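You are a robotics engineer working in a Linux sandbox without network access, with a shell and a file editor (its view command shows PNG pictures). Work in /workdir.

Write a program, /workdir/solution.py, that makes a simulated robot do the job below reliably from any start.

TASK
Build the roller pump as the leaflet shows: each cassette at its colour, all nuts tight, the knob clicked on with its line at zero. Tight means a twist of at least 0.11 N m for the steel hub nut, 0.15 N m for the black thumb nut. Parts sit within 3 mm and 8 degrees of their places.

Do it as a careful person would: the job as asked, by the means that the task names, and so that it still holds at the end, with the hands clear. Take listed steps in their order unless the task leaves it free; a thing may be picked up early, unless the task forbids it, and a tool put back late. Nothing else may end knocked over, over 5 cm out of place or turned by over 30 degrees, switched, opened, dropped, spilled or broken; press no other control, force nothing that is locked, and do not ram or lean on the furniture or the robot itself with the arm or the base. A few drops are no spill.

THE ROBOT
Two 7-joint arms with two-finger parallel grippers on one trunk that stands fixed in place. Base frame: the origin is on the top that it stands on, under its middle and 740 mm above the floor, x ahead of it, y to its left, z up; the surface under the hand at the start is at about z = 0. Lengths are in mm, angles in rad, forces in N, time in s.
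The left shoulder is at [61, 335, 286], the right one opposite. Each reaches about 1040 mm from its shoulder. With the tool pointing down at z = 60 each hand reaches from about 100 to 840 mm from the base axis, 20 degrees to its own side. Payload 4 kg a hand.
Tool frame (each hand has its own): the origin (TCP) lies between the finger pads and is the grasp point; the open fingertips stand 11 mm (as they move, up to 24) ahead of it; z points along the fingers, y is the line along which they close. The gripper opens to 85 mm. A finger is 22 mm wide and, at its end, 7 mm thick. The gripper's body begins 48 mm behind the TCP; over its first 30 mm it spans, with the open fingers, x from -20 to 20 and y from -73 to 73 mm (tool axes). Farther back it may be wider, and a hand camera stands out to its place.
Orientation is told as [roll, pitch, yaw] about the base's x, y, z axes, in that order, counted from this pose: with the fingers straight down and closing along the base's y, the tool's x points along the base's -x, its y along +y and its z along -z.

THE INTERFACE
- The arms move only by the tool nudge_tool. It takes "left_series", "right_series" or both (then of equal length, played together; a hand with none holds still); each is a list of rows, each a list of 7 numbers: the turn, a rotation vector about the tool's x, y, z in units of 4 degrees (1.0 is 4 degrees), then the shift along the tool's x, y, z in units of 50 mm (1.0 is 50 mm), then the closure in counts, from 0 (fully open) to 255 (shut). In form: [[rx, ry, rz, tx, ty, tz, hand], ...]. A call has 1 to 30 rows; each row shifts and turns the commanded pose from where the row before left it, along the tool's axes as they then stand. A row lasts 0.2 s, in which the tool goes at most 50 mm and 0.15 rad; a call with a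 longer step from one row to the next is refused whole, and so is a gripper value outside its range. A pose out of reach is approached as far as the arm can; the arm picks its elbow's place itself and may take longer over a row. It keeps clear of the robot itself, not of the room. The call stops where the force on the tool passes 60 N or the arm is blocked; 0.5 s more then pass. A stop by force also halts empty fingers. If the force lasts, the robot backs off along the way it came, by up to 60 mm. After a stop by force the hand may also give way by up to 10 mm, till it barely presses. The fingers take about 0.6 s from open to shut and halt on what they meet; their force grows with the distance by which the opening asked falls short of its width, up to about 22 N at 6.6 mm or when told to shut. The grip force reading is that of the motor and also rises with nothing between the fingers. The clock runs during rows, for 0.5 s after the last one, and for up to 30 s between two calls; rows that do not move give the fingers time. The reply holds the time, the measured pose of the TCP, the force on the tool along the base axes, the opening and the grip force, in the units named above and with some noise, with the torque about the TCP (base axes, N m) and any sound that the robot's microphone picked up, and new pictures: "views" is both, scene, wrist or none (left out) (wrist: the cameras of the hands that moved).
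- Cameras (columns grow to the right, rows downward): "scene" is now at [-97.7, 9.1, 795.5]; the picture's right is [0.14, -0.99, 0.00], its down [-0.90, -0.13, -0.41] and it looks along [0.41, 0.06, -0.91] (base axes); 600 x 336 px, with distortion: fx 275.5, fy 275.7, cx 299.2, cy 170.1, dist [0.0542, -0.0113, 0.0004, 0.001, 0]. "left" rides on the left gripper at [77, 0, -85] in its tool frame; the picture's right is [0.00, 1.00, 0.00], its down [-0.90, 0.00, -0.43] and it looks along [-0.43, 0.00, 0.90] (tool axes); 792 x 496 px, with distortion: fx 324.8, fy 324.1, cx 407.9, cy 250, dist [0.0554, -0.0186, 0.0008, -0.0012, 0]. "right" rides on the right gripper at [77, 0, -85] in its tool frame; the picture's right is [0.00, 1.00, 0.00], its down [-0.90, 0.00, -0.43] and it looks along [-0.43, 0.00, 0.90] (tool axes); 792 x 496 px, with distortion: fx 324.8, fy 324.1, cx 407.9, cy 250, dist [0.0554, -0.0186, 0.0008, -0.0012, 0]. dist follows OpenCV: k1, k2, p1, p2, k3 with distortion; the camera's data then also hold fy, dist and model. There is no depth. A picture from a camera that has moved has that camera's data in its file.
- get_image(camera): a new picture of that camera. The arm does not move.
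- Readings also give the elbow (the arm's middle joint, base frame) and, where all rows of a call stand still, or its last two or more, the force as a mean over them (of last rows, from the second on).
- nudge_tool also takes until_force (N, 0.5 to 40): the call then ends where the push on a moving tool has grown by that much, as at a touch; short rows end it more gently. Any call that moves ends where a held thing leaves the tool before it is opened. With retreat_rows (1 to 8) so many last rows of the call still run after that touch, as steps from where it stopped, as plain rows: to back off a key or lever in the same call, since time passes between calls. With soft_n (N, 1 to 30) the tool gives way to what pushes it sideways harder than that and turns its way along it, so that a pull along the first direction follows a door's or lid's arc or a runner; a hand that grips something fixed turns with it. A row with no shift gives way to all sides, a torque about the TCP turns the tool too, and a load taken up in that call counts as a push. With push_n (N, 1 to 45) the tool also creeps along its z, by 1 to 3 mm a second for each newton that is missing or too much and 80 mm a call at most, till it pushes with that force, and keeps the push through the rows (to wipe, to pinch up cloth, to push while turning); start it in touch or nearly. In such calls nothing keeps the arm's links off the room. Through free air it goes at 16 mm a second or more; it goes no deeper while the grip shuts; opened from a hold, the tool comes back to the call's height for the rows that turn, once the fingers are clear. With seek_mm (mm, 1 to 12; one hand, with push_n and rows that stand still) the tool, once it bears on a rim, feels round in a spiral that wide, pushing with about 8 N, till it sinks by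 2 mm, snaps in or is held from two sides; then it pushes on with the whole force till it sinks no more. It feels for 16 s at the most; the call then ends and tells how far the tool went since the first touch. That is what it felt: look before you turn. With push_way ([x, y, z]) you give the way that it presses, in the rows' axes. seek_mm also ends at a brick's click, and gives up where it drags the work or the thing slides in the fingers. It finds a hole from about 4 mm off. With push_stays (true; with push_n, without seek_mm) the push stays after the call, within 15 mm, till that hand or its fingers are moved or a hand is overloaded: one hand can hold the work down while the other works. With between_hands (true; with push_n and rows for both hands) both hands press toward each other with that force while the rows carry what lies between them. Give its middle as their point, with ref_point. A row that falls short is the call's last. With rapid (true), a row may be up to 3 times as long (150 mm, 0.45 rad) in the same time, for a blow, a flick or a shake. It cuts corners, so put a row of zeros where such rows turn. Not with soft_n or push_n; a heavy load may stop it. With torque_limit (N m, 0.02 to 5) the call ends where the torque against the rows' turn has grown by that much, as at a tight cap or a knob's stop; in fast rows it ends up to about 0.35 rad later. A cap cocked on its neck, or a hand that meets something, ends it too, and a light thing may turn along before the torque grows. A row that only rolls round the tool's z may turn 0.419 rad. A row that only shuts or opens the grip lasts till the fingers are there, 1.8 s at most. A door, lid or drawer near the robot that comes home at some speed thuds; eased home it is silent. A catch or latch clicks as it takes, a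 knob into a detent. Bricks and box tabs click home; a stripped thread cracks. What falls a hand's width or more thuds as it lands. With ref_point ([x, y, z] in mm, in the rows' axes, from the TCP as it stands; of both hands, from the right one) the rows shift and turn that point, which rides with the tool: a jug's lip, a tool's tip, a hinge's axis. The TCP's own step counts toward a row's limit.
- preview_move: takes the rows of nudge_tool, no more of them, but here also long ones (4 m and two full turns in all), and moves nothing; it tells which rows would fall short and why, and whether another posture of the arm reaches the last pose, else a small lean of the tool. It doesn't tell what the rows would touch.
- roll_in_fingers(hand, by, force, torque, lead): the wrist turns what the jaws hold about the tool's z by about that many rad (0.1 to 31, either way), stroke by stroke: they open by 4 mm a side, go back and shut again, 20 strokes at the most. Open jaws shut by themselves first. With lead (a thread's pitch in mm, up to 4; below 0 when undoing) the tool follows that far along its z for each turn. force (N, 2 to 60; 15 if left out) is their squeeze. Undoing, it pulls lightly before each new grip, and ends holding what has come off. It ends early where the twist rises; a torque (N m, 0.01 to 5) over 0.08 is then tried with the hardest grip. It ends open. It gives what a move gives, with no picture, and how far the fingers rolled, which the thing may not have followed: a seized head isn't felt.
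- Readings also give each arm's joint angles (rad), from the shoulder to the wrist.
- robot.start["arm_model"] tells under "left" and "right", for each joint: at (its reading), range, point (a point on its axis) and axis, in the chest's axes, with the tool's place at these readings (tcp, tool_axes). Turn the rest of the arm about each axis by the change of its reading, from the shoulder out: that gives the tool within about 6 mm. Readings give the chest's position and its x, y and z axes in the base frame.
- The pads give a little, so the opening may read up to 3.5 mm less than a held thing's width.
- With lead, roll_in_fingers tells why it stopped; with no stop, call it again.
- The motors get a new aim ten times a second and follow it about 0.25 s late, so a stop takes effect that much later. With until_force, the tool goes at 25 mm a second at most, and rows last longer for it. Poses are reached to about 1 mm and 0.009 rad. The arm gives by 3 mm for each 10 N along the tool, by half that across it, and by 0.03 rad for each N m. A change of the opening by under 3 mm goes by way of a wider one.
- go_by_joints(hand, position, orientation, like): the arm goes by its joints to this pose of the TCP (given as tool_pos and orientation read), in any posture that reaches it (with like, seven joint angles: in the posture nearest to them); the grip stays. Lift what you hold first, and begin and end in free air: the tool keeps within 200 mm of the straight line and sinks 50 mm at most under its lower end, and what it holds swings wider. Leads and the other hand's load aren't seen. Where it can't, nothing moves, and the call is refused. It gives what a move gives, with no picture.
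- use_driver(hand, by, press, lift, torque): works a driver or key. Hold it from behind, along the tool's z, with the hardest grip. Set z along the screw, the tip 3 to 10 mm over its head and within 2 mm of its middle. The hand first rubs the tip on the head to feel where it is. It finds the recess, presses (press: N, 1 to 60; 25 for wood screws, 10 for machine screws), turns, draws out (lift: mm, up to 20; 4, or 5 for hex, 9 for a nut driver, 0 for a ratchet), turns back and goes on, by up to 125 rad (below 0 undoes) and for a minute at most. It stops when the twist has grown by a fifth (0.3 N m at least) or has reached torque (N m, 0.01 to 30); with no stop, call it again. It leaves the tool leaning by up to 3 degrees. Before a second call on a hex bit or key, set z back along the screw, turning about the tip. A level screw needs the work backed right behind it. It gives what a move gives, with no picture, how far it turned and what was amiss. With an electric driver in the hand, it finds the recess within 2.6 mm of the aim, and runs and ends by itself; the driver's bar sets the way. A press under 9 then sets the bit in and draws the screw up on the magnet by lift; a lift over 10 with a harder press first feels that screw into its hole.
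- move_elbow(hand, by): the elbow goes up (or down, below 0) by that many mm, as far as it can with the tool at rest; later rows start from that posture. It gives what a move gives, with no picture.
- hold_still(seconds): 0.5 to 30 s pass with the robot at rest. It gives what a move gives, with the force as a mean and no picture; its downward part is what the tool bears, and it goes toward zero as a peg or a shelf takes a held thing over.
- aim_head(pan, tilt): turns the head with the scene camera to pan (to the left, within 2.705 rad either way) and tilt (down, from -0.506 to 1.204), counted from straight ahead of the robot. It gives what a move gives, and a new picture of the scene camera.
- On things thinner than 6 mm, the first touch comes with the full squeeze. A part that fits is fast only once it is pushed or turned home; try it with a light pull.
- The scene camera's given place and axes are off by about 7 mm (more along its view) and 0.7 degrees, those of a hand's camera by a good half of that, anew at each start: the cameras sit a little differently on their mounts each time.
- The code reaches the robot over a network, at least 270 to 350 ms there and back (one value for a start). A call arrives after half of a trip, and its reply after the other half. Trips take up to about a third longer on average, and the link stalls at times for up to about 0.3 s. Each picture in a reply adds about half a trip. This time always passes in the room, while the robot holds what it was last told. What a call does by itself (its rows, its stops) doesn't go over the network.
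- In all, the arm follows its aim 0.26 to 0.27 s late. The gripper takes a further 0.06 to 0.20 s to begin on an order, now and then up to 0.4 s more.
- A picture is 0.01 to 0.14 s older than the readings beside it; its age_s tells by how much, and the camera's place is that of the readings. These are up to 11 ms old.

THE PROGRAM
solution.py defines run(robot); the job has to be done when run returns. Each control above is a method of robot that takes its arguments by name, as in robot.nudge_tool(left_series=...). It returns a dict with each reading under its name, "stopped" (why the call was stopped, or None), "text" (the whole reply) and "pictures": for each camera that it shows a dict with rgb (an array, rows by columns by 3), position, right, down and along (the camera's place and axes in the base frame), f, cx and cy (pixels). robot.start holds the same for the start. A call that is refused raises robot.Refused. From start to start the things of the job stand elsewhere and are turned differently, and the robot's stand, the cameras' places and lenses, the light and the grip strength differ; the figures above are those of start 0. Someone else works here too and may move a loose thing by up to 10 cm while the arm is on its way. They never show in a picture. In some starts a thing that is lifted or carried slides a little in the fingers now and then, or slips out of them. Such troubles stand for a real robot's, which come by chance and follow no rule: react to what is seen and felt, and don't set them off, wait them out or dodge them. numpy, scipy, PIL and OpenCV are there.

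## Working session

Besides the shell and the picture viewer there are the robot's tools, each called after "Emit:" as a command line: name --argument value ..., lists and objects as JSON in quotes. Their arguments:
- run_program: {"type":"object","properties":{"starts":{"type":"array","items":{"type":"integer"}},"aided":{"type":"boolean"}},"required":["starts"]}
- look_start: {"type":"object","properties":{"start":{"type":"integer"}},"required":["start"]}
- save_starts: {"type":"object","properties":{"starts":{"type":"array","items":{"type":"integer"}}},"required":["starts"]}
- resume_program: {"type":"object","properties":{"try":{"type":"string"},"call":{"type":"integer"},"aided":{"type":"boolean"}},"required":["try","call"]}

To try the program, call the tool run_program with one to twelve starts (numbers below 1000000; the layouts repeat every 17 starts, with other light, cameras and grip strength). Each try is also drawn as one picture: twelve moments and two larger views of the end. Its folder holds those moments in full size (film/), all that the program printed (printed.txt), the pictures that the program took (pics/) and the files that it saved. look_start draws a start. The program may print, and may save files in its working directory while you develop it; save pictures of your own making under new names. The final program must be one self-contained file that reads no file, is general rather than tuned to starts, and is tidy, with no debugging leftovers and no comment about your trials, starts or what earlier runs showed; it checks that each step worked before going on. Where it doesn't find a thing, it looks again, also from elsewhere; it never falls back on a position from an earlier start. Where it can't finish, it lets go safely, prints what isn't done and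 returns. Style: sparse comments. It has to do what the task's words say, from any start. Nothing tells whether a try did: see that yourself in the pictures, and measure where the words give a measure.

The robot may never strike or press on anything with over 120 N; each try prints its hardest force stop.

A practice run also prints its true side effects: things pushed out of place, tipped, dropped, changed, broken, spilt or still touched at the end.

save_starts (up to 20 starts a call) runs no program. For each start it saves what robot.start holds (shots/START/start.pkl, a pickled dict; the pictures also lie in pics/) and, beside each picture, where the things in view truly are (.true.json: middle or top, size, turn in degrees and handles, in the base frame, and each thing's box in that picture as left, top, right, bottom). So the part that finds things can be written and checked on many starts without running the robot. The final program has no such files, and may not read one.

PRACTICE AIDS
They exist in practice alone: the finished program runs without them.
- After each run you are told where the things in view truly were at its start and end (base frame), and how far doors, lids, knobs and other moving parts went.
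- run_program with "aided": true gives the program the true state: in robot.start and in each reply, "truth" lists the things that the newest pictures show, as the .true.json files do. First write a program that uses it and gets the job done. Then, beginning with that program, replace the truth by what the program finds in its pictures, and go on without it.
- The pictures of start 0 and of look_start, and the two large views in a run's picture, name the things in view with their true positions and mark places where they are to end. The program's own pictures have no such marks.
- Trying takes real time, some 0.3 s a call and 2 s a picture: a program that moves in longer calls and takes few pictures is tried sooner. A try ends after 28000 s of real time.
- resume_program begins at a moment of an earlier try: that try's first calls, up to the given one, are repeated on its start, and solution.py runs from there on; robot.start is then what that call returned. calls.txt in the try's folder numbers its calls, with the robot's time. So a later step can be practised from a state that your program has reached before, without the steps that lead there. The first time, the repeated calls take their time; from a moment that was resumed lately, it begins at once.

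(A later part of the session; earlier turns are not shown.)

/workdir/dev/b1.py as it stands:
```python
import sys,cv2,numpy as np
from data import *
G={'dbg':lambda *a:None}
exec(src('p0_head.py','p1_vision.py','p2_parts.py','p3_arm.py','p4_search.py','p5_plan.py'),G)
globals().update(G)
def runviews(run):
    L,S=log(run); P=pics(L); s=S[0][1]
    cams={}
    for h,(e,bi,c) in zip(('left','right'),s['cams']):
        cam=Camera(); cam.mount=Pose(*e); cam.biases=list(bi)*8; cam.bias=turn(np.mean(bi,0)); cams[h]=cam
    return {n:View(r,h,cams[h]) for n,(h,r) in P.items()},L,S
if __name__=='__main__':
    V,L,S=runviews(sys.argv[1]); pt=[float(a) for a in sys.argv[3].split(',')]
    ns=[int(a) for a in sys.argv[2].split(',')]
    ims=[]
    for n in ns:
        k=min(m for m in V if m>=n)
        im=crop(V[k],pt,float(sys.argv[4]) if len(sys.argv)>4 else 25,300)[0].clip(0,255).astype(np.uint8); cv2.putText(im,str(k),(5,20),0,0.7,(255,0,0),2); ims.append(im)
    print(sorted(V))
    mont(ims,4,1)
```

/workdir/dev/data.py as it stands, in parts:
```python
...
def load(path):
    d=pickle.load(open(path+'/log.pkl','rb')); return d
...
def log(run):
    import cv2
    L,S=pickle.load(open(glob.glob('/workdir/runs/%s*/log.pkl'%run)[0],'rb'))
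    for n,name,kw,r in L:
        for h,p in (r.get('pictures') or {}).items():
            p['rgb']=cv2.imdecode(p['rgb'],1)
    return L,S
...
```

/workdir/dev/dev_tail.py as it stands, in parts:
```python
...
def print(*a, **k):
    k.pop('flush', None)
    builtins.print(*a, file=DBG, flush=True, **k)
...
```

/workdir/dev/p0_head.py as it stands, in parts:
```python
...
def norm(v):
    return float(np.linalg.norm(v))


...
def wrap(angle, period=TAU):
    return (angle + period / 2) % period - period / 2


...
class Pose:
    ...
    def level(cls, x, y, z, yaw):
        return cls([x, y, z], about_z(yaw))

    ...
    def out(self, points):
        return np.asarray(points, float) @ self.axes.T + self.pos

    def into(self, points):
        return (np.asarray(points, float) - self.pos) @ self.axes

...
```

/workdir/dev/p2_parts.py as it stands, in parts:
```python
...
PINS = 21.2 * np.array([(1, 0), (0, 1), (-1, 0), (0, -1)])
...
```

```bash
cd /workdir/runs; ls 022_start153 | head -30; ls; cat /workdir/dev/b8.py; tail -30 022_start153/dbg.txt | cut -c1-250
```

```text
calls.txt
dbg.txt
film
film.png
log.pkl
pics
printed.txt
solution.py
002_start3
003_start0
004_start0
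005_start13
005_start6
006_start0
007_start1
007_start10
007_start12
007_start13
007_start14
007_start16
007_start2
007_start4
007_start6
007_start7
007_start8
007_start9
008_start0
009_start0
010_start103
010_start104
010_start105
010_start106
010_start108
010_start109
010_start110
010_start111
010_start112
010_start114
010_start115
010_start116
011_start0
011_start1
011_start10
011_start12
011_start13
011_start14
011_start2
011_start4
011_start6
011_start7
011_start8
011_start9
012_start0
013_start1
013_start10
013_start12
013_start13
013_start14
013_start16
013_start2
013_start4
013_start6
013_start7
013_start8
013_start9
014_start117
014_start118
014_start119
014_start120
014_start121
014_start122
014_start123
014_start124
014_start125
014_start126
014_start127
014_start128
015_start1
015_start12
015_start13
015_start16
015_start2
015_start4
015_start6
015_start7
015_start8
015_start9
016_start16
017_start16
018_start129
018_start130
018_start131
018_start132
018_start133
018_start134
018_start135
018_start136
018_start137
018_start138
018_start139
018_start140
020_start131
020_start137
020_start138
020_start141
020_start142
020_start143
020_start144
020_start145
020_start146
020_start147
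020_start151
020_start509
021_start142
022_start131
022_start140
022_start142
022_start148
022_start149
022_start150
022_start152
022_start153
022_start154
022_start155
022_start156
022_start509
from b1 import *
np.set_printoptions(precision=2,suppress=True,linewidth=200)
import re
for f in sorted(glob.glob('/workdir/runs/0[12][48 0]_start*/log.pkl')):
    if '/010' in f: continue
    L,S=pickle.load(open(f,'rb')); kind=None; rot=None
    T={n:{t['name']:t for t in r['truth']} for n,name,kw,r in L if r.get('truth') and r.get('pictures')}
    for l in open(f.replace('log.pkl','dbg.txt')):
        m=re.match(r'\[(\d+) \d+\] (.*)',l)
        if not m: continue
        n,t=int(m.group(1)),m.group(2)
        if t.startswith('pick'): kind=re.match(r'pick (\D+)',t).group(1).strip()
        if t.startswith('rotor'): rot=t.split(']')[1].split()
        if kind=='plate' and t.startswith('felt'):
            k=max(j for j in T if j<=n); k2=max(j for j in T if j<=n and 'pump rotor' in T[j])
            p,r=T[k].get('rotor plate'),T[k2]['pump rotor']
            print(f.split('/')[-2],t.split(']')[0]+']','rotor est',rot,'true',wrap(r['yaw'],90),'plate',p and round(wrap(p['yaw'],90),1), p and np.subtract(p['centre'],r['centre'])[:2])
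[299 900] shut 24.30 [-0.    0.63 -1.08] [ 0.01 -0.1  -0.2 ]
[299 900] held [-0.22  0.2  25.8 ] [ 0.18  0.02 -0.02] [0.   1.27 0.  ] 0.92
[302 906] in hand [-0.03  0.03  0.02] [ 0.   -0.23  0.  ] 0.98
[302 906] drive [ 0.56 -0.03 -0.  ] 0.04 1.00
[305 909] in hand [-0.01  0.04  0.02] [ 0.  -0.1  0. ] 0.97
   <306 nudge_tool> stopped in row 5 (right hand): the force on the tool changed by as much as was asked; the commanded pose now lies on the row's line, as far along as the tool got
[306 912] felt [0.25 0.43 4.8 ] [-0.9 -3.6 -0.5]
[307 915] started [-0.05  0.23  4.5 ] [-1.4 -3.   4.5]
   <310 roll_in_fingers> fingers rolled: 12.566 | strokes: 6
[310 979] rolled [-0.18  0.5  25.4 ] [-0.06 -0.07  0.1 ] 36.50
   <311 roll_in_fingers> fingers rolled: 12.566 | strokes: 6
[311 1040] rolled [-0.48 -0.1  24.2 ] [0.09 0.12 0.1 ] 37.00
   <312 roll_in_fingers> fingers rolled: 9.32 | strokes: 6 | stopped: the twist at the wrist rose to the torque asked for
[312 1094] rolled [-0.28 -0.2  23.2 ] [0.24 0.14 0.18] 37.00
[314 1097] on post (array([0.22, 0.33, 0.  ]), np.float64(-0.0), np.float64(0.64))
[314 1097] CHECKPOINT seat 11
[314 1097] pick knob 0 [507.59 287.21   0.  ] left 14.03 26 [ 0. -0.] 129.12
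[317 1103] sight [-0.35  0.21 -0.  ] -0.29 0.70 0.90
[319 1106] close [-0.01  0.05 -0.  ] -1.25 0.92
[323 1111] shut 26.00 [ 0.02  0.74 -0.26] [ 0.1  -0.03  0.2 ]
[323 1111] held [ 0.21  0.24 27.5 ] [ 0.22 -0.07 -0.05] [0.   1.23 0.44] 0.96
[326 1118] in hand [ 0.09 -0.02  0.06] [0.02 0.43 0.68] 0.90
[326 1118] drive [-0.12 -0.01  0.  ] 0.11 0.91
[332 1125] in hand [ 0.09 -0.01  0.05] [0.02 0.37 0.61] 0.94
   <334 nudge_tool> heard: snap | stopped in row 6 (left hand): the force on the tool changed by as much as was asked; the commanded pose now lies on the row's line, as far along as the tool got
[334 1129] felt [-0.11 -0.19 -0.21] [-0.6 -1.3 -2.5]
[337 1134] on post (array([ 0.16, -0.46, -0.  ]), np.float64(1.1), np.float64(0.68))
[337 1134] CHECKPOINT seat 12
open: []
cpu 22.056029422
```

```bash
cd /workdir/dev; cat dev_truth.py dev_tail.py x7.py
```

```text
KIND_OF = {'pump rotor': ROTOR, 'pump roller': ROLLER, 'rotor plate': PLATE, 'blue hose cassette': BLUE,
           'orange hose cassette': ORANGE, 'pump guard': GUARD, 'steel hub nut': HUB_NUT,
           'black thumb nut': THUMB_NUT, 'speed knob': KNOB}


def truth_pose(t):
    n = t['name']
    P = Pose.level(*t['centre'][:2], t['foot_top_z'][0], np.radians(t['yaw']))
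    if 'cassette' in n: return P * Pose([17, 0, 0])
    if n == 'speed knob': return P * Pose.level(0, 0, 0, np.pi / 2)
    if n == 'leaflet': return P * Pose.level(0, 0, 0, np.pi / 2) * Pose([-98, 0, 0])
    if n == 'pump drive': return P * Pose.level(0, 0, 0, np.pi / 2) * Pose([17.02, 0.05, DECK])
    return P


def fill_from_truth(bench, things):
    bench.loose = []
    for t in things:
        n = t['name']
        if n in KIND_OF: bench.loose.append(Part(KIND_OF[n], truth_pose(t)))
        elif n == 'leaflet': bench.leaflet = truth_pose(t)
        elif n == 'pump drive': bench.drive = truth_pose(t)
        elif n == 'guard rest': bench.rest = truth_pose(t)


import pickle, time, traceback
np.set_printoptions(precision=2, suppress=True, linewidth=200)
LOG, STATE = [], dict(calls=0, t=0.0, tag='')
BY_NAME = {k.name: k for k in KINDS}
QUICK, ROLLS, TURNS = False, 4, 12.5


import builtins
DBG = open('dbg.txt', 'w')
def print(*a, **k):
    k.pop('flush', None)
    builtins.print(*a, file=DBG, flush=True, **k)
def say(*a):
    builtins.print(*a); print(*a)


def dbg(*a):
    STATE['tag'] = str(a[0])
    print('[%d %.0f]' % (STATE['calls'], STATE['t']), *(('%.2f' % x) if isinstance(x, (float, np.floating)) else x for x in a), flush=True)


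class Recorder:
    def __init__(self, robot):
        self._r, self.start, self.Refused = robot, robot.start, robot.Refused

    def __getattr__(self, name):
        def call(**kw):
            STATE['calls'] += 1
            r = getattr(self._r, name)(**kw)
            STATE['t'] = r.get('t', STATE['t'])
            odd = [l for l in r['text'].split('\n') if l and not l.startswith(('t:', 'left_', 'right_', 'chest', 'head', 'left joints', 'right joints', 'every row')) and 'picture' not in l[:30]]
            if odd: print('   <%d %s>' % (STATE['calls'], name), ' | '.join(odd)[:600], flush=True)
            keep = {k: v for k, v in r.items() if k != 'text'}
            if r.get('pictures'):
                keep['pictures'] = {h: {**p, 'rgb': cv2.imencode('.jpg', p['rgb'], [1, 97, cv2.IMWRITE_JPEG_SAMPLING_FACTOR, cv2.IMWRITE_JPEG_SAMPLING_FACTOR_444])[1]} for h, p in r['pictures'].items()}
            LOG.append((STATE['calls'], name, kw, keep))
            return r
        return call


def pk(p): return None if p is None else (p.pos, p.axes)
def up(p): return None if p is None else Pose(*p)


def snapshot(job):
    b = job.bench
    return dict(calls=STATE['calls'], cams=[(pk(a.camera.mount), a.camera.biases, a.closure) for a in job.arms], drive=pk(b.drive),
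                leaflet=pk(b.leaflet), rest=pk(b.rest), turn=b.rotor_turn, table=b.table, filled=[s.filled for s in b.seats],
                loose=[(p.kind.name, pk(p.pose)) for p in b.loose], lies=[p.kind.upright.lies.index(p.kind) for p in b.loose])


def restore(job, s):
    b = job.bench
    STATE['calls'] = s['calls']
    for a, (e, bi, c) in zip(job.arms, s['cams']):
        a.camera.mount, a.camera.biases, a.closure = up(e) if len(e) == 2 else camera_mount(e), bi, c
        a.camera.bias = turn(np.mean(bi, 0))
    b.drive, b.leaflet, b.rest, b.rotor_turn = up(s['drive']), up(s['leaflet']), up(s['rest']), s['turn']
    d = b.drive.pos
    b.table = s.get('table', np.array([[-70, d[1] - 700], [d[0] + 430, d[1] + 700]]))
    b.walls = walls(b.table)
    for seat, f in zip(b.seats, s['filled']): seat.filled = f
    b.loose = [Part(BY_NAME[n].lies[i], up(p)) for (n, p), i in zip(s['loose'], s.get('lies', [0] * 20))]


SNAPS = []


def checkpoint(job, name):
    SNAPS.append((name, snapshot(job)))
    dbg('CHECKPOINT', name)


def report(job):
    arm = job.last_arm
    dbg('  at', arm.name, arm.pose.pos, np.degrees(yaw_and_lean(arm.pose.axes)[1]), arm.width, arm.force)


def run(robot):
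    robot = Recorder(robot)
    try:
        experiment(robot)
    except Exception:
        say(traceback.format_exc()[-400:])
        print(traceback.format_exc())
    print('cpu', time.process_time())
    pickle.dump((LOG, SNAPS), open('log.pkl', 'wb'))


def resume(robot, run, name):
    import glob
    snaps = dict(pickle.load(open(glob.glob('/workdir/runs/%s*/log.pkl' % run)[0], 'rb'))[1])
    job = Job.__new__(Job)
    if 'arm_model' not in robot.start:
        robot.start = {**robot.start, 'arm_model': pickle.load(open('/workdir/shots/0/start.pkl', 'rb'))['arm_model']}
    job.__init__(robot)
    restore(job, snaps[name])
    return job



def experiment(robot):
    job = Job(robot)
    try:
        job.build()
    except (Stuck, robot.Refused) as stuck:
        say('Stuck:', stuck)
    job.withdraw()
    say('open:', [s.kind.name for s in job.bench.seats if not s.filled])
```

```bash
cd /workdir/dev; cat > b9.py <<'EOF'
from b1 import *
np.set_printoptions(precision=1,suppress=True,linewidth=200)
for f in sorted(glob.glob('/workdir/runs/0[12][802]_start*/log.pkl')):
    if '/010' in f or '/012' in f: continue
    L,S=pickle.load(open(f,'rb'))
    last={}; rollers=None
    for n,name,kw,r in L:
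        if r.get('truth') and r.get('pictures'):
            for t in r['truth']: last[t['name']]=t
            ro=[t for t in r['truth'] if t['name']=='pump roller' and t['centre'][2]>70]
            if len(ro)==4: rollers=(n,ro,dict(last))
    if not rollers: print(f,'none'); continue
    n,ro,la=rollers
    d=la['pump drive']
    D=Pose.level(*d['centre'][:2],0,np.radians(d['yaw']))*Pose.level(0,0,0,np.pi/2)*Pose([17.02,0.05,0])
    q=np.array([D.into([*t['centre'][:2],0])[:2] for t in ro])
    err=[min(np.linalg.norm(p-PINS,axis=1)) for p in q]
    print(f.split('/')[-2],n,L[-1][0],'rotor',round(wrap(last['pump rotor']['yaw']-d['yaw'],90),1),'plate',round(wrap(last['rotor plate']['yaw']-d['yaw'],90),1),np.array(err))
EOF
export OMP_NUM_THREADS=1 OPENBLAS_NUM_THREADS=1; python b9.py 2>&1 | tail -50; python - <<'EOF'
import json
t=json.load(open('/workdir/shots/0/pics/000_scene.true.json'))
print(json.dumps(t)[:2500])
EOF
```

```text
018_start129 369 375 rotor 4.0 plate 5.0 [2.  2.  2.  1.1]
018_start130 410 411 rotor 0.0 plate 0.0 [0.2 0.2 1.  0.3]
018_start131 430 633 rotor 1.0 plate 2.0 [1.  1.1 1.1 1. ]
018_start132 424 425 rotor 0.0 plate 1.0 [0.2 0.3 0.2 0.2]
018_start133 375 376 rotor -3.0 plate -3.0 [1.1 0.2 2.3 2. ]
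018_start134 193 437 rotor -1.0 plate -1.0 [1.  0.2 0.2 0.2]
018_start135 380 381 rotor 4.0 plate 4.0 [1.5 1.1 1.6 2. ]
018_start136 349 350 rotor -2.0 plate -2.0 [0.2 1.  1.1 1. ]
018_start137 330 364 rotor 0.0 plate 0.0 [1.2 0.9 1.3 1.1]
018_start138 337 557 rotor 3.0 plate 3.0 [1.1 1.6 1.  2. ]
018_start139 226 383 rotor 1.0 plate 1.0 [1.5 1.2 0.2 0.3]
018_start140 382 383 rotor -3.0 plate -3.0 [1.  1.  1.1 1. ]
020_start131 171 378 rotor 0.0 plate 0.0 [0.2 0.3 0.2 0.2]
020_start137 418 419 rotor -2.0 plate -1.0 [1.1 1.  1.6 0.2]
020_start138 276 412 rotor 1.0 plate 1.0 [1.2 0.3 1.  1.5]
020_start141 413 414 rotor 2.0 plate 2.0 [1.6 1.  1.  0.3]
020_start142 443 444 rotor -1.0 plate -1.0 [0.2 1.2 1.6 1.1]
020_start143 364 365 rotor 1.0 plate 1.0 [0.3 1.  1.2 1. ]
020_start144 358 359 rotor 1.0 plate 1.0 [1.1 0.9 1.3 0.2]
020_start145 190 366 rotor 1.0 plate 0.0 [1.  1.  0.3 0.2]
020_start146 237 428 rotor 0.0 plate 0.0 [0.2 0.9 1.1 1.3]
020_start147 412 413 rotor 0.0 plate 0.0 [0.2 0.2 0.2 1.3]
020_start151 551 552 rotor 0.0 plate 0.0 [0.3 1.  0.2 1.2]
020_start509 398 399 rotor 1.0 plate 1.0 [1.3 1.3 1.6 0.2]
022_start131 173 375 rotor 2.0 plate 2.0 [1.  1.1 1.1 1. ]
022_start140 394 395 rotor 1.0 plate 1.0 [1.3 1.3 0.2 1.6]
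022_start142 398 399 rotor -2.0 plate -2.0 [1.  1.  1.  1.1]
022_start148 356 357 rotor -2.0 plate -3.0 [0.2 2.1 0.2 1.6]
022_start149 406 407 rotor 1.0 plate 1.0 [1.3 1.1 1.2 0.2]
022_start150 422 423 rotor 2.0 plate 1.0 [0.2 1.3 1.1 1.6]
022_start152 398 399 rotor 0.0 plate 0.0 [0.9 1.6 1.1 1.2]
022_start153 337 338 rotor 5.0 plate 5.0 [1.5 2.  3.2 1.1]
022_start154 195 396 rotor 2.0 plate 1.0 [1.  1.  1.1 1.1]
022_start155 384 385 rotor -1.0 plate 0.0 [1.2 1.6 1.1 0.9]
022_start156 436 437 rotor -4.0 plate -4.0 [1.1 1.  2.  2. ]
022_start509 417 419 rotor 1.0 plate 2.0 [1.5 0.8 1.2 1. ]
{"time_s": 0.0, "things": [{"name": "pump rotor", "centre": [334.0, 426.0, 16.0], "size": [56.0, 56.0, 32.0], "yaw": -30.0, "tilt": 0, "foot_top_z": [0.0, 32.0], "box": [180, 125, 199, 143]}, {"name": "pump roller", "centre": [223.0, 76.0, 9.0], "size": [15.0, 14.0, 18.0], "yaw": -108.0, "tilt": 0, "foot_top_z": [0.0, 18.0], "box": [288, 177, 293, 184]}, {"name": "pump roller", "centre": [132.0, 201.0, 9.0], "size": [15.0, 14.0, 18.0], "yaw": -133.0, "tilt": 0, "foot_top_z": [0.0, 18.0], "box": [240, 200, 246, 207]}, {"name": "pump roller", "centre": [329.0, 203.0, 9.0], "size": [15.0, 14.0, 18.0], "yaw": 66.0, "tilt": 0, "foot_top_z": [0.0, 18.0], "box": [254, 142, 260, 148]}, {"name": "pump roller", "centre": [285.0, 273.0, 9.0], "size": [15.0, 14.0, 18.0], "yaw": -23.0, "tilt": 0, "foot_top_z": [0.0, 18.0], "box": [229, 151, 234, 157]}, {"name": "rotor plate", "centre": [485.0, 399.0, 7.0], "size": [56.0, 56.0, 14.0], "yaw": 79.0, "tilt": 0, "foot_top_z": [0.0, 14.0], "box": [202, 93, 220, 107]}, {"name": "blue hose cassette", "centre": [162.0, -47.0, 18.0], "size": [58.0, 92.0, 36.0], "yaw": 67.0, "tilt": 0, "foot_top_z": [0.0, 36.0], "box": [315, 191, 344, 223]}, {"name": "orange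 hose cassette", "centre": [81.0, -200.0, 18.0], "size": [58.0, 92.0, 36.0], "yaw": 23.0, "tilt": 0, "foot_top_z": [0.0, 36.0], "box": [367, 228, 401, 256]}, {"name": "pump guard", "centre": [325.0, -185.0, 16.0], "size": [136.0, 50.0, 6.0], "yaw": -72.0, "tilt": 0, "foot_top_z": [13.0, 19.0], "box": [355, 151, 402, 173]}, {"name": "steel hub nut", "centre": [390.0, 249.0, 7.0], "size": [25.0, 25.0, 14.0], "yaw": 104.0, "tilt": 0, "foot_top_z": [0.0, 14.0], "box": [243, 123, 251, 130]}, {"name": "black thumb nut", "centre": [347.0, -297.0, 7.0], "size": [25.0, 25.0, 14.0], "yaw": -173.0, "tilt": 0, "foot_top_z": [0.0, 14.0], "box": [410, 157, 419, 165]}, {"name": "black thumb nut", "centre": [439.0, -360.0, 7.0], "size": [25.0, 25.0, 14.0], "yaw": -42.0, "tilt": 0, "foot_top_z": [0.0, 14.0], "box": [429, 135, 438, 142]}, {"name": "speed knob", "centre": [507.0, 288.0, 9.0], "size": [26.0, 26.0, 18.0], "yaw": -46.0, "tilt": 0, "foot_top_z": [0.0, 18.0], "box": [239, 93, 247, 102]}, {"name": "pump drive", "centre": [323.0, 0.0, 54.0], "size": [160.0, 150.0, 109.0], "yaw": -90.0, "tilt": 0, "foot_top_z": [0.0, 109.0], "box": [290, 124, 349, 181]}, {"name": "leaflet", "centre": [566.0, -59.0, 133.0], "size": [420.0, 193.0, 265.0], "yaw": -94.0, "tilt": 0, "foot_top_z": [0.0, 265.0
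```

```bash
cd /workdir/dev; cat > b10.py <<'EOF'
from b1 import *
import re
np.set_printoptions(precision=1,suppress=True,linewidth=200)
for f in sorted(glob.glob('/workdir/runs/0[12][802]_start*/log.pkl')):
    if '/010' in f or '/012' in f: continue
    L,S=pickle.load(open(f,'rb'))
    cps=[(s['calls'],n) for n,s in S]
    last={}; out=[]; 
    for n,name,kw,r in L:
        if r.get('truth') and r.get('pictures'):
            for t in r['truth']: last[t['name']]=t
        for c,nm in cps:
            if c==n and nm!='surveyed': out.append(int(wrap(last['pump rotor']['yaw']-last['pump drive']['yaw'],90)))
    est=[round(np.degrees(s['turn']),1) for n,s in S][2:7]
    print(f.split('/')[-2],out,[float(e) for e in est])
EOF
export OMP_NUM_THREADS=1 OPENBLAS_NUM_THREADS=1; python b10.py 2>&1 | tail -50; sed -n 1,30p ../runs/022_start153/dbg.txt | cut -c1-200
```

```text
018_start129 [0, 3, 4, 4, 4, 4, 4, 4, 4, 4, 4, 4, 4] [0.9, 3.0, 4.4, 4.5, 4.5]
018_start130 [0, 1, 0, -1, 1, 1, 1, 1, 1, 1, 1, 0, 0] [-0.1, 1.5, 0.1, 0.0, 1.7]
018_start131 [0, 0, 0, 3, 2, 2, 2, 2, 2, 2, 2, 2, 2] [0.4, -0.3, 0.1, 1.0, 1.8]
018_start132 [0, 1, 0, 1, 0, 0, 0, 0, 0, 0, 0, 0, 0] [0.4, 0.2, 0.5, 1.5, 1.2]
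018_start133 [0, 0, -3, -3, -4, -4, -3, -3, -3, -3, -3, -3, -3] [0.3, 0.2, -3.0, -3.1, -3.1]
018_start134 [0, 0, 0, -1, 0, 0, 0, 0, 0, 0, 0, 0, -1] [-0.6, 1.2, 0.2, -0.0, -0.5]
018_start135 [0, 0, 0, 0, 0, 4, 4, 4, 4, 4, 4, 4, 4] [0.3, -0.1, -0.1, -0.2, -0.7]
018_start136 [0, 2, 1, 0, -2, -2, -2, -2, -2, -2, -2, -2, -2] [0.6, 1.7, 0.9, -0.8, -2.3]
018_start137 [0, 3, 1, 0, 1, 1, 1, 1, 1, 1, 0] [0.9, 2.0, 1.3, 0.6, 0.9]
018_start138 [0, 4, 2, 1, 1, 4, 4, 4, 4, 4, 4, 4, 4] [0.8, 3.3, 1.5, 0.8, -0.0]
018_start139 [0, 0, 0, 1, 0, 1, 1, 1, 1, 1, 1, 1, 1] [0.3, -0.6, 0.5, 1.0, 0.5]
018_start140 [0, -1, -5, -3, -3, -3, -3, -3, -3, -3, -3, -3, -3] [-0.1, -0.5, -4.4, -3.2, -3.9]
020_start131 [0, -2, -1, 0, 1, 1, 1, 1, 1, 1, 1, 0, 0] [0.2, -1.6, -1.4, 0.5, 1.3]
020_start137 [1, 0, -1, -5, -1, -1, -1, -1, -1, -1, -2, -2, -2] [0.5, -0.2, -0.6, -4.7, -2.2]
020_start138 [0, 0, 0, 0, 1, 1, 1, 1, 1, 1, 1, 1, 1] [0.6, -0.0, -0.2, 0.9, 0.9]
020_start141 [0, 1, 0, 1, 1, 2, 2, 2, 2, 2, 2, 2, 2] [0.1, 0.6, 1.1, 1.3, 1.6]
020_start142 [0, -1, 0, -3, -2, -1, -1, -1, -1, -1, -1, -1, -1] [-0.0, -1.3, -0.4, -1.0, -0.9]
020_start143 [0, -1, -1, 0, -1, 1, 1, 1, 1, 1, 1, 1, 1] [-0.0, -0.8, -1.1, -0.6, -0.6]
020_start144 [0, -1, -3, -1, 1, 1, 1, 1, 1, 1, 1, 1, 1] [0.0, -0.5, -2.1, -1.0, -0.2]
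020_start145 [0, 1, 1, 1, 2, 2, 2, 2, 2, 2, 1, 1, 1] [0.4, 1.3, 1.2, 1.5, 1.8]
020_start146 [0, 1, 2, 1, -1, 0, 0, 0, 0, 0, 0, 0, 0] [0.2, 1.3, 2.3, 1.1, 1.3]
020_start147 [0, -2, 1, -3, 1, 0, 0, 0, 0, 0, 0, 0, 0] [-0.2, -2.2, 0.5, -1.5, 0.8]
020_start151 [0, -1, 0, -1, 0, 0, 0, 0, 0, 0, 0, 0, 0] [-0.4, -0.1, 0.4, -0.4, -0.4]
020_start509 [0, 1, 1, 0, 1, 2, 1, 1, 1, 1, 1, 1, 1] [-0.1, 1.3, 0.5, 0.4, 2.6]
022_start131 [1, 0, 2, 2, 1, 2, 2, 2, 2, 2, 2, 2, 2] [0.6, 0.1, 1.9, 2.4, 1.5]
022_start140 [0, 0, 1, 2, 1, 1, 1, 1, 1, 1, 1, 1, 1] [0.1, 0.3, 1.3, 2.2, 1.5]
022_start142 [0, 0, 0, -1, -3, -2, -2, -2, -2, -2, -2, -2, -2] [0.6, -0.2, -0.8, -1.3, -2.9]
022_start148 [0, -1, -2, 1, -1, -2, -2, -2, -2, -2, -1, -2, -2] [0.1, -1.2, -1.4, 0.1, -1.2]
022_start149 [0, 0, 0, 0, 1, 1, 1, 1, 1, 1, 1, 1, 1] [-0.6, -0.0, -0.0, -0.2, 1.2]
022_start150 [0, -2, -1, -2, 1, 2, 2, 2, 2, 2, 2, 2, 2] [-0.3, -2.3, -0.7, -1.5, 1.4]
022_start152 [0, 1, -2, -2, -1, 1, 0, 1, 1, 1, 0, 0, 0] [1.0, 0.2, -2.0, -1.5, -0.2]
022_start153 [5, 5, 5, 4, 4, 5, 5, 5, 5, 5, 5, 5, 5] [5.2, 5.1, 5.5, 4.3, 4.3]
022_start154 [0, 1, 1, 1, 3, 2, 2, 2, 2, 2, 2, 2, 2] [0.4, 0.9, 0.9, 1.4, 1.4]
022_start155 [0, 1, 1, 1, 0, 0, 0, 0, 0, 0, 0, -1, -1] [0.6, 0.3, 0.7, 1.2, -0.5]
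022_start156 [0, -1, -2, -5, -4, -4, -4, -4, -4, -4, -4, -4, -4] [-0.4, -1.1, -2.3, -5.2, -4.4]
022_start509 [0, 0, 0, -1, 0, 1, 1, 1, 1, 1, 1, 1, 1] [0.0, -0.1, -0.1, -0.9, 0.5]
   <3 move_elbow> right hand out of reach, approached as far as the arm can: row 1
[18 44] leaflet score 0.87
   <24 move_elbow> right hand out of reach, approached as far as the arm can: row 1
[33 80] calibrated [ 1.48 -0.4  -0.    3.04 -1.34  2.8   0.    0.01 -0.   -0.64  1.63 -2.43  0.    0.    0.  ] 0.97
[33 80] calibrated [ 1.48 -0.42 -0.    3.31 -0.72  3.32 -0.    0.    0.   -0.64  2.31 -2.52  0.   -0.    0.  ] 0.98
[33 80] leaflet score 0.87
[33 80] CHECKPOINT surveyed
[33 80] pick rotor 0 [334.21 425.76  -0.  ] left 14.88 56 [0. 0.] 184.82
[35 91] sight [-0.12  0.03  0.  ] 0.24 0.63 0.97
[37 93] close [-0.41 -0.31 -0.  ] -0.15 0.94
[42 101] shut 55.60 [-0.68  0.56  0.32] [-0.18  0.1  -0.07]
[42 101] held [-0.56  0.25 21.61] [-0.31 -0.   -0.03] [ 0.   -0.76 -0.01] 0.91
[45 109] in hand [ 0.42  0.01 -0.21] [-0.    0.41  0.07] 0.85
[45 109] drive [-0.41 -0.21 -0.  ] -0.03 0.77
[49 114] in hand [ 0.39  0.01 -0.2 ] [-0.    0.35  0.02] 0.83
   <51 nudge_tool> stopped in row 3 (left hand): the force on the tool changed by as much as was asked; the commanded pose now lies on the row's line, as far along as the tool got
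[51 120] felt [0.03 0.4  0.09] [-0.4  0.3  0.4]
[54 123] on post (array([0.19, 0.12, 0.  ]), np.float64(4.8), np.float64(0.35))
[54 123] CHECKPOINT seat 0
[54 123] pick roller 0 [329.21 202.99   0.  ] left 10.68 14.70 [ 0. -0.] 184.71
[56 127] sight [-0.13  0.14  0.  ] -0.00 0.72 0.90
[58 130] close [-0.18 -0.08  0.  ] -0.00 0.77
[62 136] shut 14.90 [-0.39 -0.07 -0.14] [ 0.24 -0.02  0.42]
[62 136] held [-0.37  0.11 29.1 ] [ 0.13 -0.08  0.2 ] [-0.    2.19 -0.  ] 0.79
[65 142] in hand [-0.58  0.12  0.39] [-0.   -1.36 -0.  ] 0.77
[65 142] drive [ 0.29  0.38 -0.  ] -0.02 0.92
[65 142] rotor [-0.57 -0.08] 5.23 0.68
[72 149] in hand [-0.32  0.24  0.27] [-0.   -0.95 -0.  ] 0.77
   <74 nudge_tool> stopped in row 7 (left hand): the force on the tool changed by as much as was asked; the commanded pose now lies on the row's line, as far along as the tool got
[74 154] felt [0.24 0.13 0.2 ] [-0.7 -0.1  0.4]
```

```bash
cd /workdir/dev; cat p1_vision.py p3_arm.py
```

```text
# ---------------------------------------------------------------- pictures

def tool_pose(reply, hand):
    angles = reply[hand + '_orientation']
    return Pose(reply[hand + '_tool_pos'], Rotation.from_euler('xyz', angles).as_matrix() @ FLIP)


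def camera_mount(error):
    return Pose(CAM_AT + error[:3], CAM_AXES @ turn(error[3:]))


class Camera:
    """A hand camera: its pose in the tool frame, and the bias of its reported axes."""

    def __init__(self):
        self.mount = camera_mount(np.zeros(6))
        self.biases, self.bias = [], np.eye(3)


class View:
    def __init__(self, reply, hand, camera):
        pic = reply['pictures'][hand]
        self.camera, self.width = camera, reply[hand + '_width']
        self.rgb = pic['rgb'].astype(np.float32)
        self.lens = np.array([[pic['f'], 0, pic['cx']], [0, pic['fy'], pic['cy']], [0, 0, 1.0]])
        self.dist = np.array(pic['dist'], float)
        self.read = tool_pose(reply, hand)
        told = np.array([pic['right'], pic['down'], pic['along']]).T
        self.told = Rotation.from_matrix(told @ CAM_AXES.T).as_matrix()
        if len(camera.biases) < 8:
            camera.biases.append(turn_of(self.read.axes @ self.told.T))
            camera.bias = turn(np.mean(camera.biases, 0))
        self.clear = self.beside_gripper()

    @property
    def tool(self):
        # The camera's reported axes are finer than the tool's orientation reading.
        return Pose(self.read.pos, self.camera.bias @ self.told)

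    @property
    def eye(self):
        return self.tool * self.camera.mount

    def pixels(self, q):
        depth = np.maximum(q[..., 2], 1e-3)
        x, y = np.clip(q[..., 0] / depth, -1.6, 1.6), np.clip(q[..., 1] / depth, -1.2, 1.2)
        k1, k2, p1, p2, k3 = self.dist
        r2 = x * x + y * y
        k = 1 + r2 * (k1 + r2 * (k2 + r2 * k3))
        u = x * k + 2 * p1 * x * y + p2 * (r2 + 2 * x * x)
        v = y * k + p1 * (r2 + 2 * y * y) + 2 * p2 * x * y
        return np.stack([u, v], -1) * self.lens.diagonal()[:2] + self.lens[:2, 2]

    def project(self, points):
        return self.pixels(self.eye.into(points))

    def on_level(self, uv, z):
        flat = cv2.undistortPoints(np.array(uv, float).reshape(-1, 1, 2), self.lens, self.dist)[:, 0]
        eye = self.eye
        rays = np.c_[flat, np.ones(len(flat))] @ eye.axes.T
        return eye.pos + rays * ((z - eye.pos[2]) / np.minimum(rays[:, 2], -1e-3))[:, None]

    def sample(self, uv, image=None):
        image = self.rgb if image is None else image
        grid = np.atleast_3d(uv.reshape(-1, 1, 2) if uv.ndim < 3 else uv).astype(np.float32)
        found = cv2.remap(image, grid, None, cv2.INTER_LINEAR) if grid.size else np.zeros(0)
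        return found.reshape(uv.shape[:-1] + image.shape[2:])

    def cover(self, mask, uv):
        hull = cv2.convexHull(np.round(uv).astype(np.int32))
        cv2.fillConvexPoly(mask, hull, 0)

    def beside_gripper(self):
        """1 where the picture shows the room, 0 on the gripper and at the border."""
        mask = np.zeros(self.rgb.shape[:2], np.float32)
        mask[2:-2, 2:-2] = 1
        mount = self.camera.mount
        for box in gripper_boxes(self.width)[:9]:
            self.cover(mask, self.pixels(mount.into(box[:3] + CORNERS * box[3:6])))
        return mask

    def shows(self, points, screens):
        inside = self.sample(self.project(points), self.clear) > 0.99
        inside[inside] = ~hidden(self.eye.pos, points[inside], screens)
        return inside

    @cached_property
    def tint(self):
        """Log lightness, red over green and blue over green, against the table round about."""
        r, g, b = cv2.split(np.log(cv2.GaussianBlur(self.rgb, (0, 0), 0.8) + 10))
        tint = cv2.merge([(r + g + b) / 3, r - g, b - g])
        small, clear = tint[::4, ::4], self.clear[::4, ::4] > 0
        bluish = small[..., 2] - small[..., 1]
        low, high = np.percentile(bluish[clear], [70, 90])
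        table = np.median(small[clear & (bluish >= low) & (bluish <= high)], 0)
        ground = table
        for spread in ([0.6, 0.03, 0.03], [0.15, 0.02, 0.02]):
            weight = (clear * likeness(small, ground, spread))[..., None].astype(np.float32)
            total, count = (np.atleast_3d(cv2.GaussianBlur(a, (0, 0), 10)) for a in (weight * small, weight))
            ground = (total + 0.01 * table) / (count + 0.01)
        return tint - cv2.resize(ground, tint.shape[1::-1])

    @cached_property
    def ridges(self):
        """The edges' direction as a vector of twice the angle, of length 1 where they are sharp."""
        image = np.log(cv2.GaussianBlur(self.rgb, (0, 0), 0.6) + 25)
        dx, dy = (cv2.Sobel(image, cv2.CV_32F, *order, scale=1 / 8) for order in ((1, 0), (0, 1)))
        xx, yy, xy = ((a * b).mean(2) for a, b in ((dx, dx), (dy, dy), (dx, dy)))
        return cv2.GaussianBlur(cv2.merge([xx - yy, 2 * xy]) / (xx + yy + 0.03 ** 2)[..., None], (0, 0), 0.7)


def likeness(tint, colour, spread):
    return np.exp(-0.5 * (((tint - colour) / spread) ** 2).sum(-1))


CORNERS = np.array([[x, y, z] for x in (-1, 1) for y in (-1, 1) for z in (-1, 1)], float)


def gripper_boxes(width):
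    """Middle, half size and padding, in the tool frame, of pads, links, body, wrist and camera."""
    h, tip = width / 2, tip_reach(width)
    fingers = [[0, h + 3.5, tip - 19, 11, 3.8, 19, 0], [0, h + 9, tip - 33, 8, 6, 17, 0],
               [0, h + 15, tip - 48, 19, 14, 12, 1], [0, 0.4 * h + 33, tip - 68, 19, 0.1 * h + 20, 17, 1]]
    rest = [[0, 0, -95, 30, 42, 30, 2], [0, 0, -225, 0, 0, 85, 49], [0, 0, -WRIST, 0, 0, 0, 66],
            [70, 0, -100, 30, 24, 26, 5]]
    return np.array([np.multiply(f, [1, s, 1, 1, 1, 1, 1]) for f in fingers for s in (-1, 1)] + rest)


def clearance(tool, width, points, load=0.0):
    """Least gap between the hand, with a load of that radius, and the points.

    The table counts too, but its height is known so well that a smaller gap will do.
    """
    boxes = gripper_boxes(width)
    if load:
        boxes = np.vstack([boxes, [0, 0, 20, 0.7 * load, 0.7 * load, 14, 0.3 * load]])
    lows = tool.out(boxes[:, :3])[:, 2] - boxes[:, 3:6] @ np.abs(tool.axes[2]) - boxes[:, 6]
    near = tool.into(points[points[:, 2] > lows.min() - (25 if load else 0.3)])
    near = near[(np.abs(near - [0, 0, -160]) < [140, 110, 250]).all(1)]
    gaps = np.linalg.norm(np.maximum(np.abs(near[:, None] - boxes[:, :3]) - boxes[:, 3:6], 0), axis=2) - boxes[:, 6]
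    return min(gaps.min(initial=40.0), 12 * lows[:4].min(), 3 * lows[4:12].min())


def hidden(eye, points, boxes):
    """Which points lie in or behind one of the boxes, each a pose and a half size."""
    behind = np.zeros(len(points), bool)
    for pose, half in boxes:
        start = pose.into(eye)
        rays = pose.into(points) - start + 1e-9
        one, two = (-np.array(half) - start) / rays, (half - start) / rays
        enter, leave = np.minimum(one, two).max(1), np.maximum(one, two).min(1)
        behind |= (enter < leave) & (leave > 0) & (enter < 1)
    return behind


# An outline is a table with a row for each sample of an edge: point, outward normal,
# tangent, and the change of colour expected along the normal (zero for any).
ANY = np.zeros(3)
LIGHTER = np.ones(3) / np.sqrt(3)


def edge_rows(points, normals, tangents, change):
    return np.hstack([points, *(np.broadcast_to(v, points.shape) for v in (normals, tangents, change))])


def circle(x, y, z, radius, change=ANY, span=(0, TAU), gap=1.5):
    count = max(12, int(radius * (span[1] - span[0]) / gap))
    a = span[0] + (np.arange(count) + 0.5) / count * (span[1] - span[0])
    out = np.c_[np.cos(a), np.sin(a), 0 * a]
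    return edge_rows([x, y, z] + radius * out, out, np.cross(UP, out), change)


def line(a, b, change=ANY, gap=1.5):
    """The outward side is on the right, seen from above."""
    a, b = np.array(a, float), np.array(b, float)
    along = (b - a) / norm(b - a)
    t = np.linspace(1.2, norm(b - a) - 1.2, max(2, int(norm(b - a) / gap)))
    return edge_rows(a + t[:, None] * along, np.cross(along, UP), along, change)


def rectangle(x, y, z, half_x, half_y, change=ANY, gap=1.5):
    c = [(x + i * half_x, y + j * half_y, z) for i, j in ((-1, -1), (1, -1), (1, 1), (-1, 1))]
    return np.vstack([line(c[k], c[(k + 1) % 4], change, gap) for k in range(4)])


def flanks(x, y, low, high, radius, eye, change=ANY, gap=1.5):
    """The two sides of an upright cylinder as they show from eye."""
    to_eye = np.array([eye[0] - x, eye[1] - y, 0])
    away = max(norm(to_eye), radius + 0.1)
    z = np.arange(low, high, gap)[:, None] * UP
    sides = [about_z(s * np.arccos(radius / away)) @ to_eye / away for s in (-1, 1)]
    return np.vstack([edge_rows([x, y, 0] + radius * out + z, out, UP, change) for out in sides])


def edge_pixels(view, pose, outline):
    """Pixels and pixel normals of an outline whose pose is given in the camera's frame."""
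    q = pose.out(outline[:, :3])
    uv = view.pixels(q)
    along = view.pixels(q + 0.2 * outline[:, 6:9] @ pose.axes.T) - uv
    out = view.pixels(q + 0.2 * outline[:, 3:6] @ pose.axes.T) - uv
    normal = along[:, ::-1] * [1, -1] / np.maximum(np.linalg.norm(along, axis=1, keepdims=True), 1e-9)
    return uv, normal * np.where((normal * out).sum(1, keepdims=True) < 0, -1, 1)


def edge_strength(view, uv, normal, change, offsets):
    """Relative step of colour across each edge sample, at these offsets in pixels."""
    along = normal[:, ::-1] * [1, -1]
    spots = uv[:, None] + normal[:, None] * offsets[None, :, None]
    inner, outer = (sum(view.sample(spots + (s * normal + t * along)[:, None]) for t in (-0.7, 0.7)) / 2
                    for s in (-0.9, 0.9))
    step = (outer - inner) / ((outer + inner).mean(-1, keepdims=True) / 2 + 25)
    signed = np.maximum((step * change[:, None]).sum(-1), 0)
    return np.where(change.any(1)[:, None], signed, np.linalg.norm(step, axis=-1))


def find_edges(view, uv, normal, change, reach):
    """Offset in pixels to the best edge near each sample, and its weight."""
    offsets = np.arange(-reach - 0.5, reach + 0.75, 0.5)
    strength = cv2.GaussianBlur(edge_strength(view, uv, normal, change, offsets), (5, 1), 1.0)
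    left, mid, right = strength[:, :-2], strength[:, 1:-1], strength[:, 2:]
    peaks = np.where((mid >= left) & (mid > right), mid, 0)
    best = (peaks * np.exp(-0.5 * (offsets[1:-1] / reach) ** 2)).argmax(1)
    l, m, r, height = (a[np.arange(len(uv)), best] for a in (left, mid, right, peaks))
    offset = offsets[best + 1] + 0.25 * np.clip((r - l) / np.maximum(2 * m - l - r, 1e-6), -1, 1)
    return offset, np.clip((height - 0.02) / 0.10, 0, 1)


def fit_outline(views, outline_from, pose_in, start, spread, reaches, first=None):
    """Fits parameters so that an outline lies on the edges in the views.

    pose_in(x, view) is the outline's pose in the camera's frame; spread says how far
    each parameter is likely to be from its start, and first is a better guess if there
    is one. Returns them and the share of the outline in view that lies on an edge.
    """
    start, spread = np.array(start, float), np.array(spread, float)
    x, share = start.copy() if first is None else first, 0.0
    for reach in reaches:
        rows, misses, weights = [], [], []
        for view in views:
            pose = pose_in(x, view)
            outline = outline_from(pose.inverse().pos)
            outline = outline[view.sample(view.pixels(pose.out(outline[:, :3])), view.clear) > 0.99]
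            if len(outline) < 4:
                continue
            uv, normal = edge_pixels(view, pose, outline)
            offset, weight = find_edges(view, uv, normal, outline[:, 9:], reach)
            moved = [view.pixels(pose_in(x + d, view).out(outline[:, :3])) for d in np.diag(spread * 1e-3)]
            rows.append(np.stack([((m - uv) * normal).sum(1) * 1e3 for m in moved], 1))
            misses.append(offset)
            weights.append(weight)
        if not rows:
            return x, 0.0
        jac, miss, weight = np.vstack(rows), np.concatenate(misses), np.concatenate(weights)
        step = np.zeros(len(x))
        for scale in np.geomspace(reach, max(0.35, reach / 6), 6):
            w = weight / (1 + ((miss - jac @ step) / scale) ** 2) ** 2
            step = np.linalg.solve(jac.T @ (jac * w[:, None]) + np.eye(len(x)),
                                   jac.T @ (w * miss) - (x - start) / spread)
        x = x + step * spread
        share = float(np.mean((np.abs(miss - jac @ step) < 0.9) * np.minimum(1, 2 * weight)))
    return x, share


# ---------------------------------------------------------------- arms

class Trouble(Exception):
    """A step did not work, and may be tried again."""


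class Stuck(Exception):
    """The job cannot go on."""


class Linkage:
    """An arm's joints, and how its controller moves them."""
    SWING, SLIGHT_SWING = 110.0, 50.0

    def __init__(self, model, chest):
        self.zero, self.hinges, self.limits = (np.array(model[key]) for key in ('at', 'axis', 'range'))
        self.pivots = np.add(chest, [*model['point'], model['tcp']])
        self.tool_axes = np.transpose(model['tool_axes'])

    def place(self, joints):
        """The places of the joints, the tool's pose, and how that changes with each joint."""
        turns = np.array(list(accumulate(turn(self.hinges * (joints - self.zero)[:, None]), np.matmul)))
        links, axes = (np.einsum('ijk,ik->ij', turns, v) for v in (np.diff(self.pivots, axis=0), self.hinges))
        points = np.cumsum([self.pivots[0], *links], 0)
        rates = np.hstack([np.cross(axes, points[7] - points[:7]) / 1000, axes]).T
        return points, Pose(points[7], turns[-1] @ self.tool_axes), rates

    def swing(self, joints):
        """How far the elbow stands to the side of the line from shoulder to wrist."""
        points = self.place(joints)[0][:, :2]
        (x, y), (u, v) = points[[3, 5]] - points[0]
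        return abs(x * v - y * u) / np.hypot(u, v)

    def follow(self, joints, pose):
        for share in (0.5, *[1] * 8):
            _, tool, rates = self.place(joints)
            miss = np.r_[(pose.pos - tool.pos) / 1000, turn_of(pose.axes @ tool.axes.T)]
            step = share * rates.T @ np.linalg.solve(rates @ rates.T + 1e-5 * np.eye(6), miss)
            joints = joints + step / max(1, np.abs(step).max() / 0.25)
            if share == 1 and np.abs(step).max() < 0.15:
                break
        return joints

    def elbow_lifted(self, joints):
        for _ in range(15):
            if self.swing(joints) < self.SLIGHT_SWING:
                break
            idle = 0.1 * np.linalg.svd(self.place(joints)[2])[2][-1]
            joints = max(joints + idle, joints - idle, key=lambda other: self.place(other)[0][3, 2])
        return joints

    def foresee(self, joints, poses):
        """The joints at each pose, and whether the elbow has to be lifted before it."""
        for pose in poses:
            ahead = self.follow(joints, pose)
            swung = self.swing(ahead) > self.SWING
            joints = self.follow(self.elbow_lifted(joints), pose) if swung else ahead
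            yield joints, swung

    def strain(self, joints, room):
        """0 for an easy posture, over 1 with a joint at its end, over 2 with a link too near the room."""
        shoulder, elbow, wrist = self.place(joints)[0][1:6:2]
        links = np.vstack([np.linspace(shoulder, elbow, 7)[3:], np.linspace(elbow, wrist, 7)[1:]])
        spare = min((joints - self.limits[:, 0]).min(), (self.limits[:, 1] - joints).min())
        wound = np.abs(joints[::2]) - [2.5, 2.1, 2.1, 2.7]
        return max(0.0, 0.03 - joints[1], wound.max(), (spare < 0.01) * min(1.9, 1.1 - spare),
                   (70 - room.query(links)[0].min()) / 9)


class Arm:
    def __init__(self, robot, name):
        self.robot, self.name = robot, name
        self.side = 1 if name == 'left' else -1
        start = robot.start
        self.linkage = Linkage(start['arm_model'][name], start['chest position'])
        self.shoulder = np.array([*self.linkage.pivots[0, :2], self.linkage.pivots[1, 2]])
        self.camera = Camera()
        self.closure, self.load, self.heard = 0, None, ''
        self.note(start)
        self.parking = self.at(0, 470, 400, 150)
        self.column = np.vstack([column(*self.shoulder[:2], 47, 0, 210, 10),
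                                 column(*self.shoulder[:2], 62, 220, 345, 14)])
        self.easy_joints = np.array([0, 0.38, 0, 1.09, 0, 1.67, -0.52 * self.side])

    @property
    def parked(self):
        return norm(self.pose.pos - self.parking.pos) < 15

    @property
    def wound(self):
        """Whether the shoulder is turned the wrong way round."""
        return self.joints[1] < -0.1 or abs(self.joints[2]) > 1.9

    def parked_links(self):
        joints = self.linkage.place(self.joints if self.parked else self.easy_joints)[0][1::2]
        spine = np.vstack([np.linspace(a, b, 16) for a, b in zip(joints, joints[1:])])
        return (spine[:, None] + 46 * np.vstack([np.eye(3), -np.eye(3), CORNERS / np.sqrt(3)])).reshape(-1, 3)

    def note(self, reply):
        self.reply = reply
        self.pose = tool_pose(reply, self.name)
        self.width = reply[self.name + '_width']
        self.force = np.array(reply.get(self.name + '_mean force', reply[self.name + '_force']))
        self.joints = np.array(reply[self.name + '_joint angles'])
        self.heard += f" {reply.get('heard') or ''}".rstrip()
        return reply

    def azimuth(self, pose):
        x, y, _ = pose.backed(WRIST).pos - self.shoulder
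        return np.arctan2(y, x)

    def twist(self, pose):
        """The wrist's roll at a pose: pi is the middle of its range, 0 and two pi its ends."""
        return (self.azimuth(pose) - yaw_and_lean(pose.axes)[0]) % TAU

    def bends(self, pose):
        """How far the upper arm leans outward at a pose with the elbow up, and how far the wrist is bent."""
        reach = pose.backed(WRIST).pos - self.shoulder
        distance = min(max(norm(reach), 150), 730)
        lean = (np.arctan2(norm(reach[:2]), reach[2])
                - np.arccos((UPPER_ARM ** 2 + distance ** 2 - FOREARM ** 2) / (2 * UPPER_ARM * distance)))
        forearm = reach - UPPER_ARM * about_z(self.azimuth(pose)) @ [np.sin(lean), 0, np.cos(lean)]
        return lean, np.arccos(np.clip(forearm @ pose.axes[:, 2] / norm(forearm), -1, 1))

    def spare_reach(self, pose):
        distance = norm(pose.backed(WRIST).pos - self.shoulder)
        return min(distance - 250, 718 - distance, 200 * (1.95 - self.bends(pose)[1]))

    def at(self, azimuth, radius, z, twist):
        """An upright pose round the arm's own base; angles in degrees."""
        x, y, _ = self.shoulder + about_z(np.radians(azimuth)) @ [radius, 0, 0]
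        return Pose([x, y, z], attitude(np.radians(azimuth - twist)))

    def track(self, stops, step=45.0):
        """Poses a row apart along straight legs, with the wrist kept off its ends."""
        here, felt = self.pose, np.pi + self.side * self.joints[6]
        twist = felt + wrap(self.twist(here) - felt)
        poses = []
        for stop in stops:
            goal = self.twist(stop)
            if norm(turn_of(here.axes.T @ stop.axes)) < 0.2 and norm(stop.pos - here.pos) < 150:
                goal = twist + wrap(goal - twist)
            leans = [yaw_and_lean(p.axes)[1] for p in (here, stop)]

            def between(t):
                pose = Pose(here.pos + t * (stop.pos - here.pos), attitude(0, leans[0] + t * (leans[1] - leans[0])))
                return Pose(pose.pos, pose.axes @ about_z(twist + t * (goal - twist) - self.azimuth(pose)))

            count = max(1, int(np.ceil(norm(stop.pos - here.pos) / step)))
            while True:
                leg = [between(t) for t in np.linspace(0, 1, count + 1)]
                worst = max(norm(turn_of(a.axes.T @ b.axes)) for a, b in zip(leg, leg[1:]))
                if worst <= 0.145 or count > 150:
                    break
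                count = int(count * worst / 0.14) + 1
            poses += leg[1:]
            here, twist = stop, goal
        return poses

    def suppose(self, stops):
        """For a copy of the arm: takes it as moved through the stops, and gives its joints on the way."""
        postures = [self.joints, *(joints for joints, _ in self.linkage.foresee(self.joints, self.track(stops)))]
        self.pose, self.joints = [self.pose, *stops][-1], postures[-1]
        return postures

    def rows(self, poses):
        return [[*(turn_of(a.axes.T @ b.axes) / np.radians(4)).tolist(), *(a.into(b.pos) / 50).tolist(), self.closure]
                for a, b in zip([self.pose] + poses, poses)]

    def still(self, count=1):
        return [[0.0] * 6 + [self.closure]] * count

    def play(self, rows, **options):
        for first in range(0, len(rows), 30):
            reply = self.note(self.robot.nudge_tool(**{self.name + '_series': rows[first:first + 30]}, **options))
            if reply['stopped']:
                break
        return reply['stopped']

    def calm_rows(self, poses):
        """How many poses can be run through in one go; near the wrist's end the elbow is hard to foresee."""
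        for count, (joints, swung) in enumerate(self.linkage.foresee(self.joints, poses[:30])):
            if swung or (count >= 6 and abs(joints[6]) > 2.7):
                return count
        return min(30, len(poses))

    def move(self, *stops, step=45.0):
        """Goes through the stops, and halts to lift the elbow wherever that would swing out."""
        poses = self.track(stops, step)
        while poses:
            count = self.calm_rows(poses)
            if not count:
                self.lift_elbow()
                count = max(1, self.calm_rows(poses))
            stopped, aim = self.play(self.rows(poses[:count])), poses[count - 1]
            if stopped:
                raise Trouble(f'the {self.name} hand was stopped: {stopped}')
            if norm(self.pose.pos - aim.pos) > 12 or norm(turn_of(self.pose.axes.T @ aim.axes)) > 0.15:
                raise Trouble(f'the {self.name} hand fell short of its aim')
            poses = poses[count:]

    def lift_elbow(self):
        self.note(self.robot.move_elbow(hand=self.name, by=100))

    def unwind(self):
        yaw = float(yaw_and_lean(self.parking.axes)[0])
        with suppress(self.robot.Refused):
            self.note(self.robot.go_by_joints(hand=self.name, position=self.parking.pos.tolist(),
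                                              orientation=[0, 0, yaw], like=self.easy_joints.tolist()))

    def feel(self, goal, force, step=4.0):
        """Goes toward goal and tells whether it touched something."""
        return bool(self.play(self.rows(self.track([goal], step)), until_force=force))

    def settle(self, goal, within=0.5, tries=4):
        for _ in range(tries):
            miss = self.pose.into(goal.pos)
            if norm(miss * [1, 1, 0.4]) < within and norm(turn_of(self.pose.axes.T @ goal.axes)) < 0.008:
                break
            self.move(goal)

    def aim_jaws(self, width):
        self.closure = float(np.clip(round((85 - width) * 3), 0, 255))

    def jaws(self, width):
        self.aim_jaws(width)
        self.play(self.still())

    def look(self):
        self.play(self.still(), views='wrist')
        return View(self.reply, self.name, self.camera)
```

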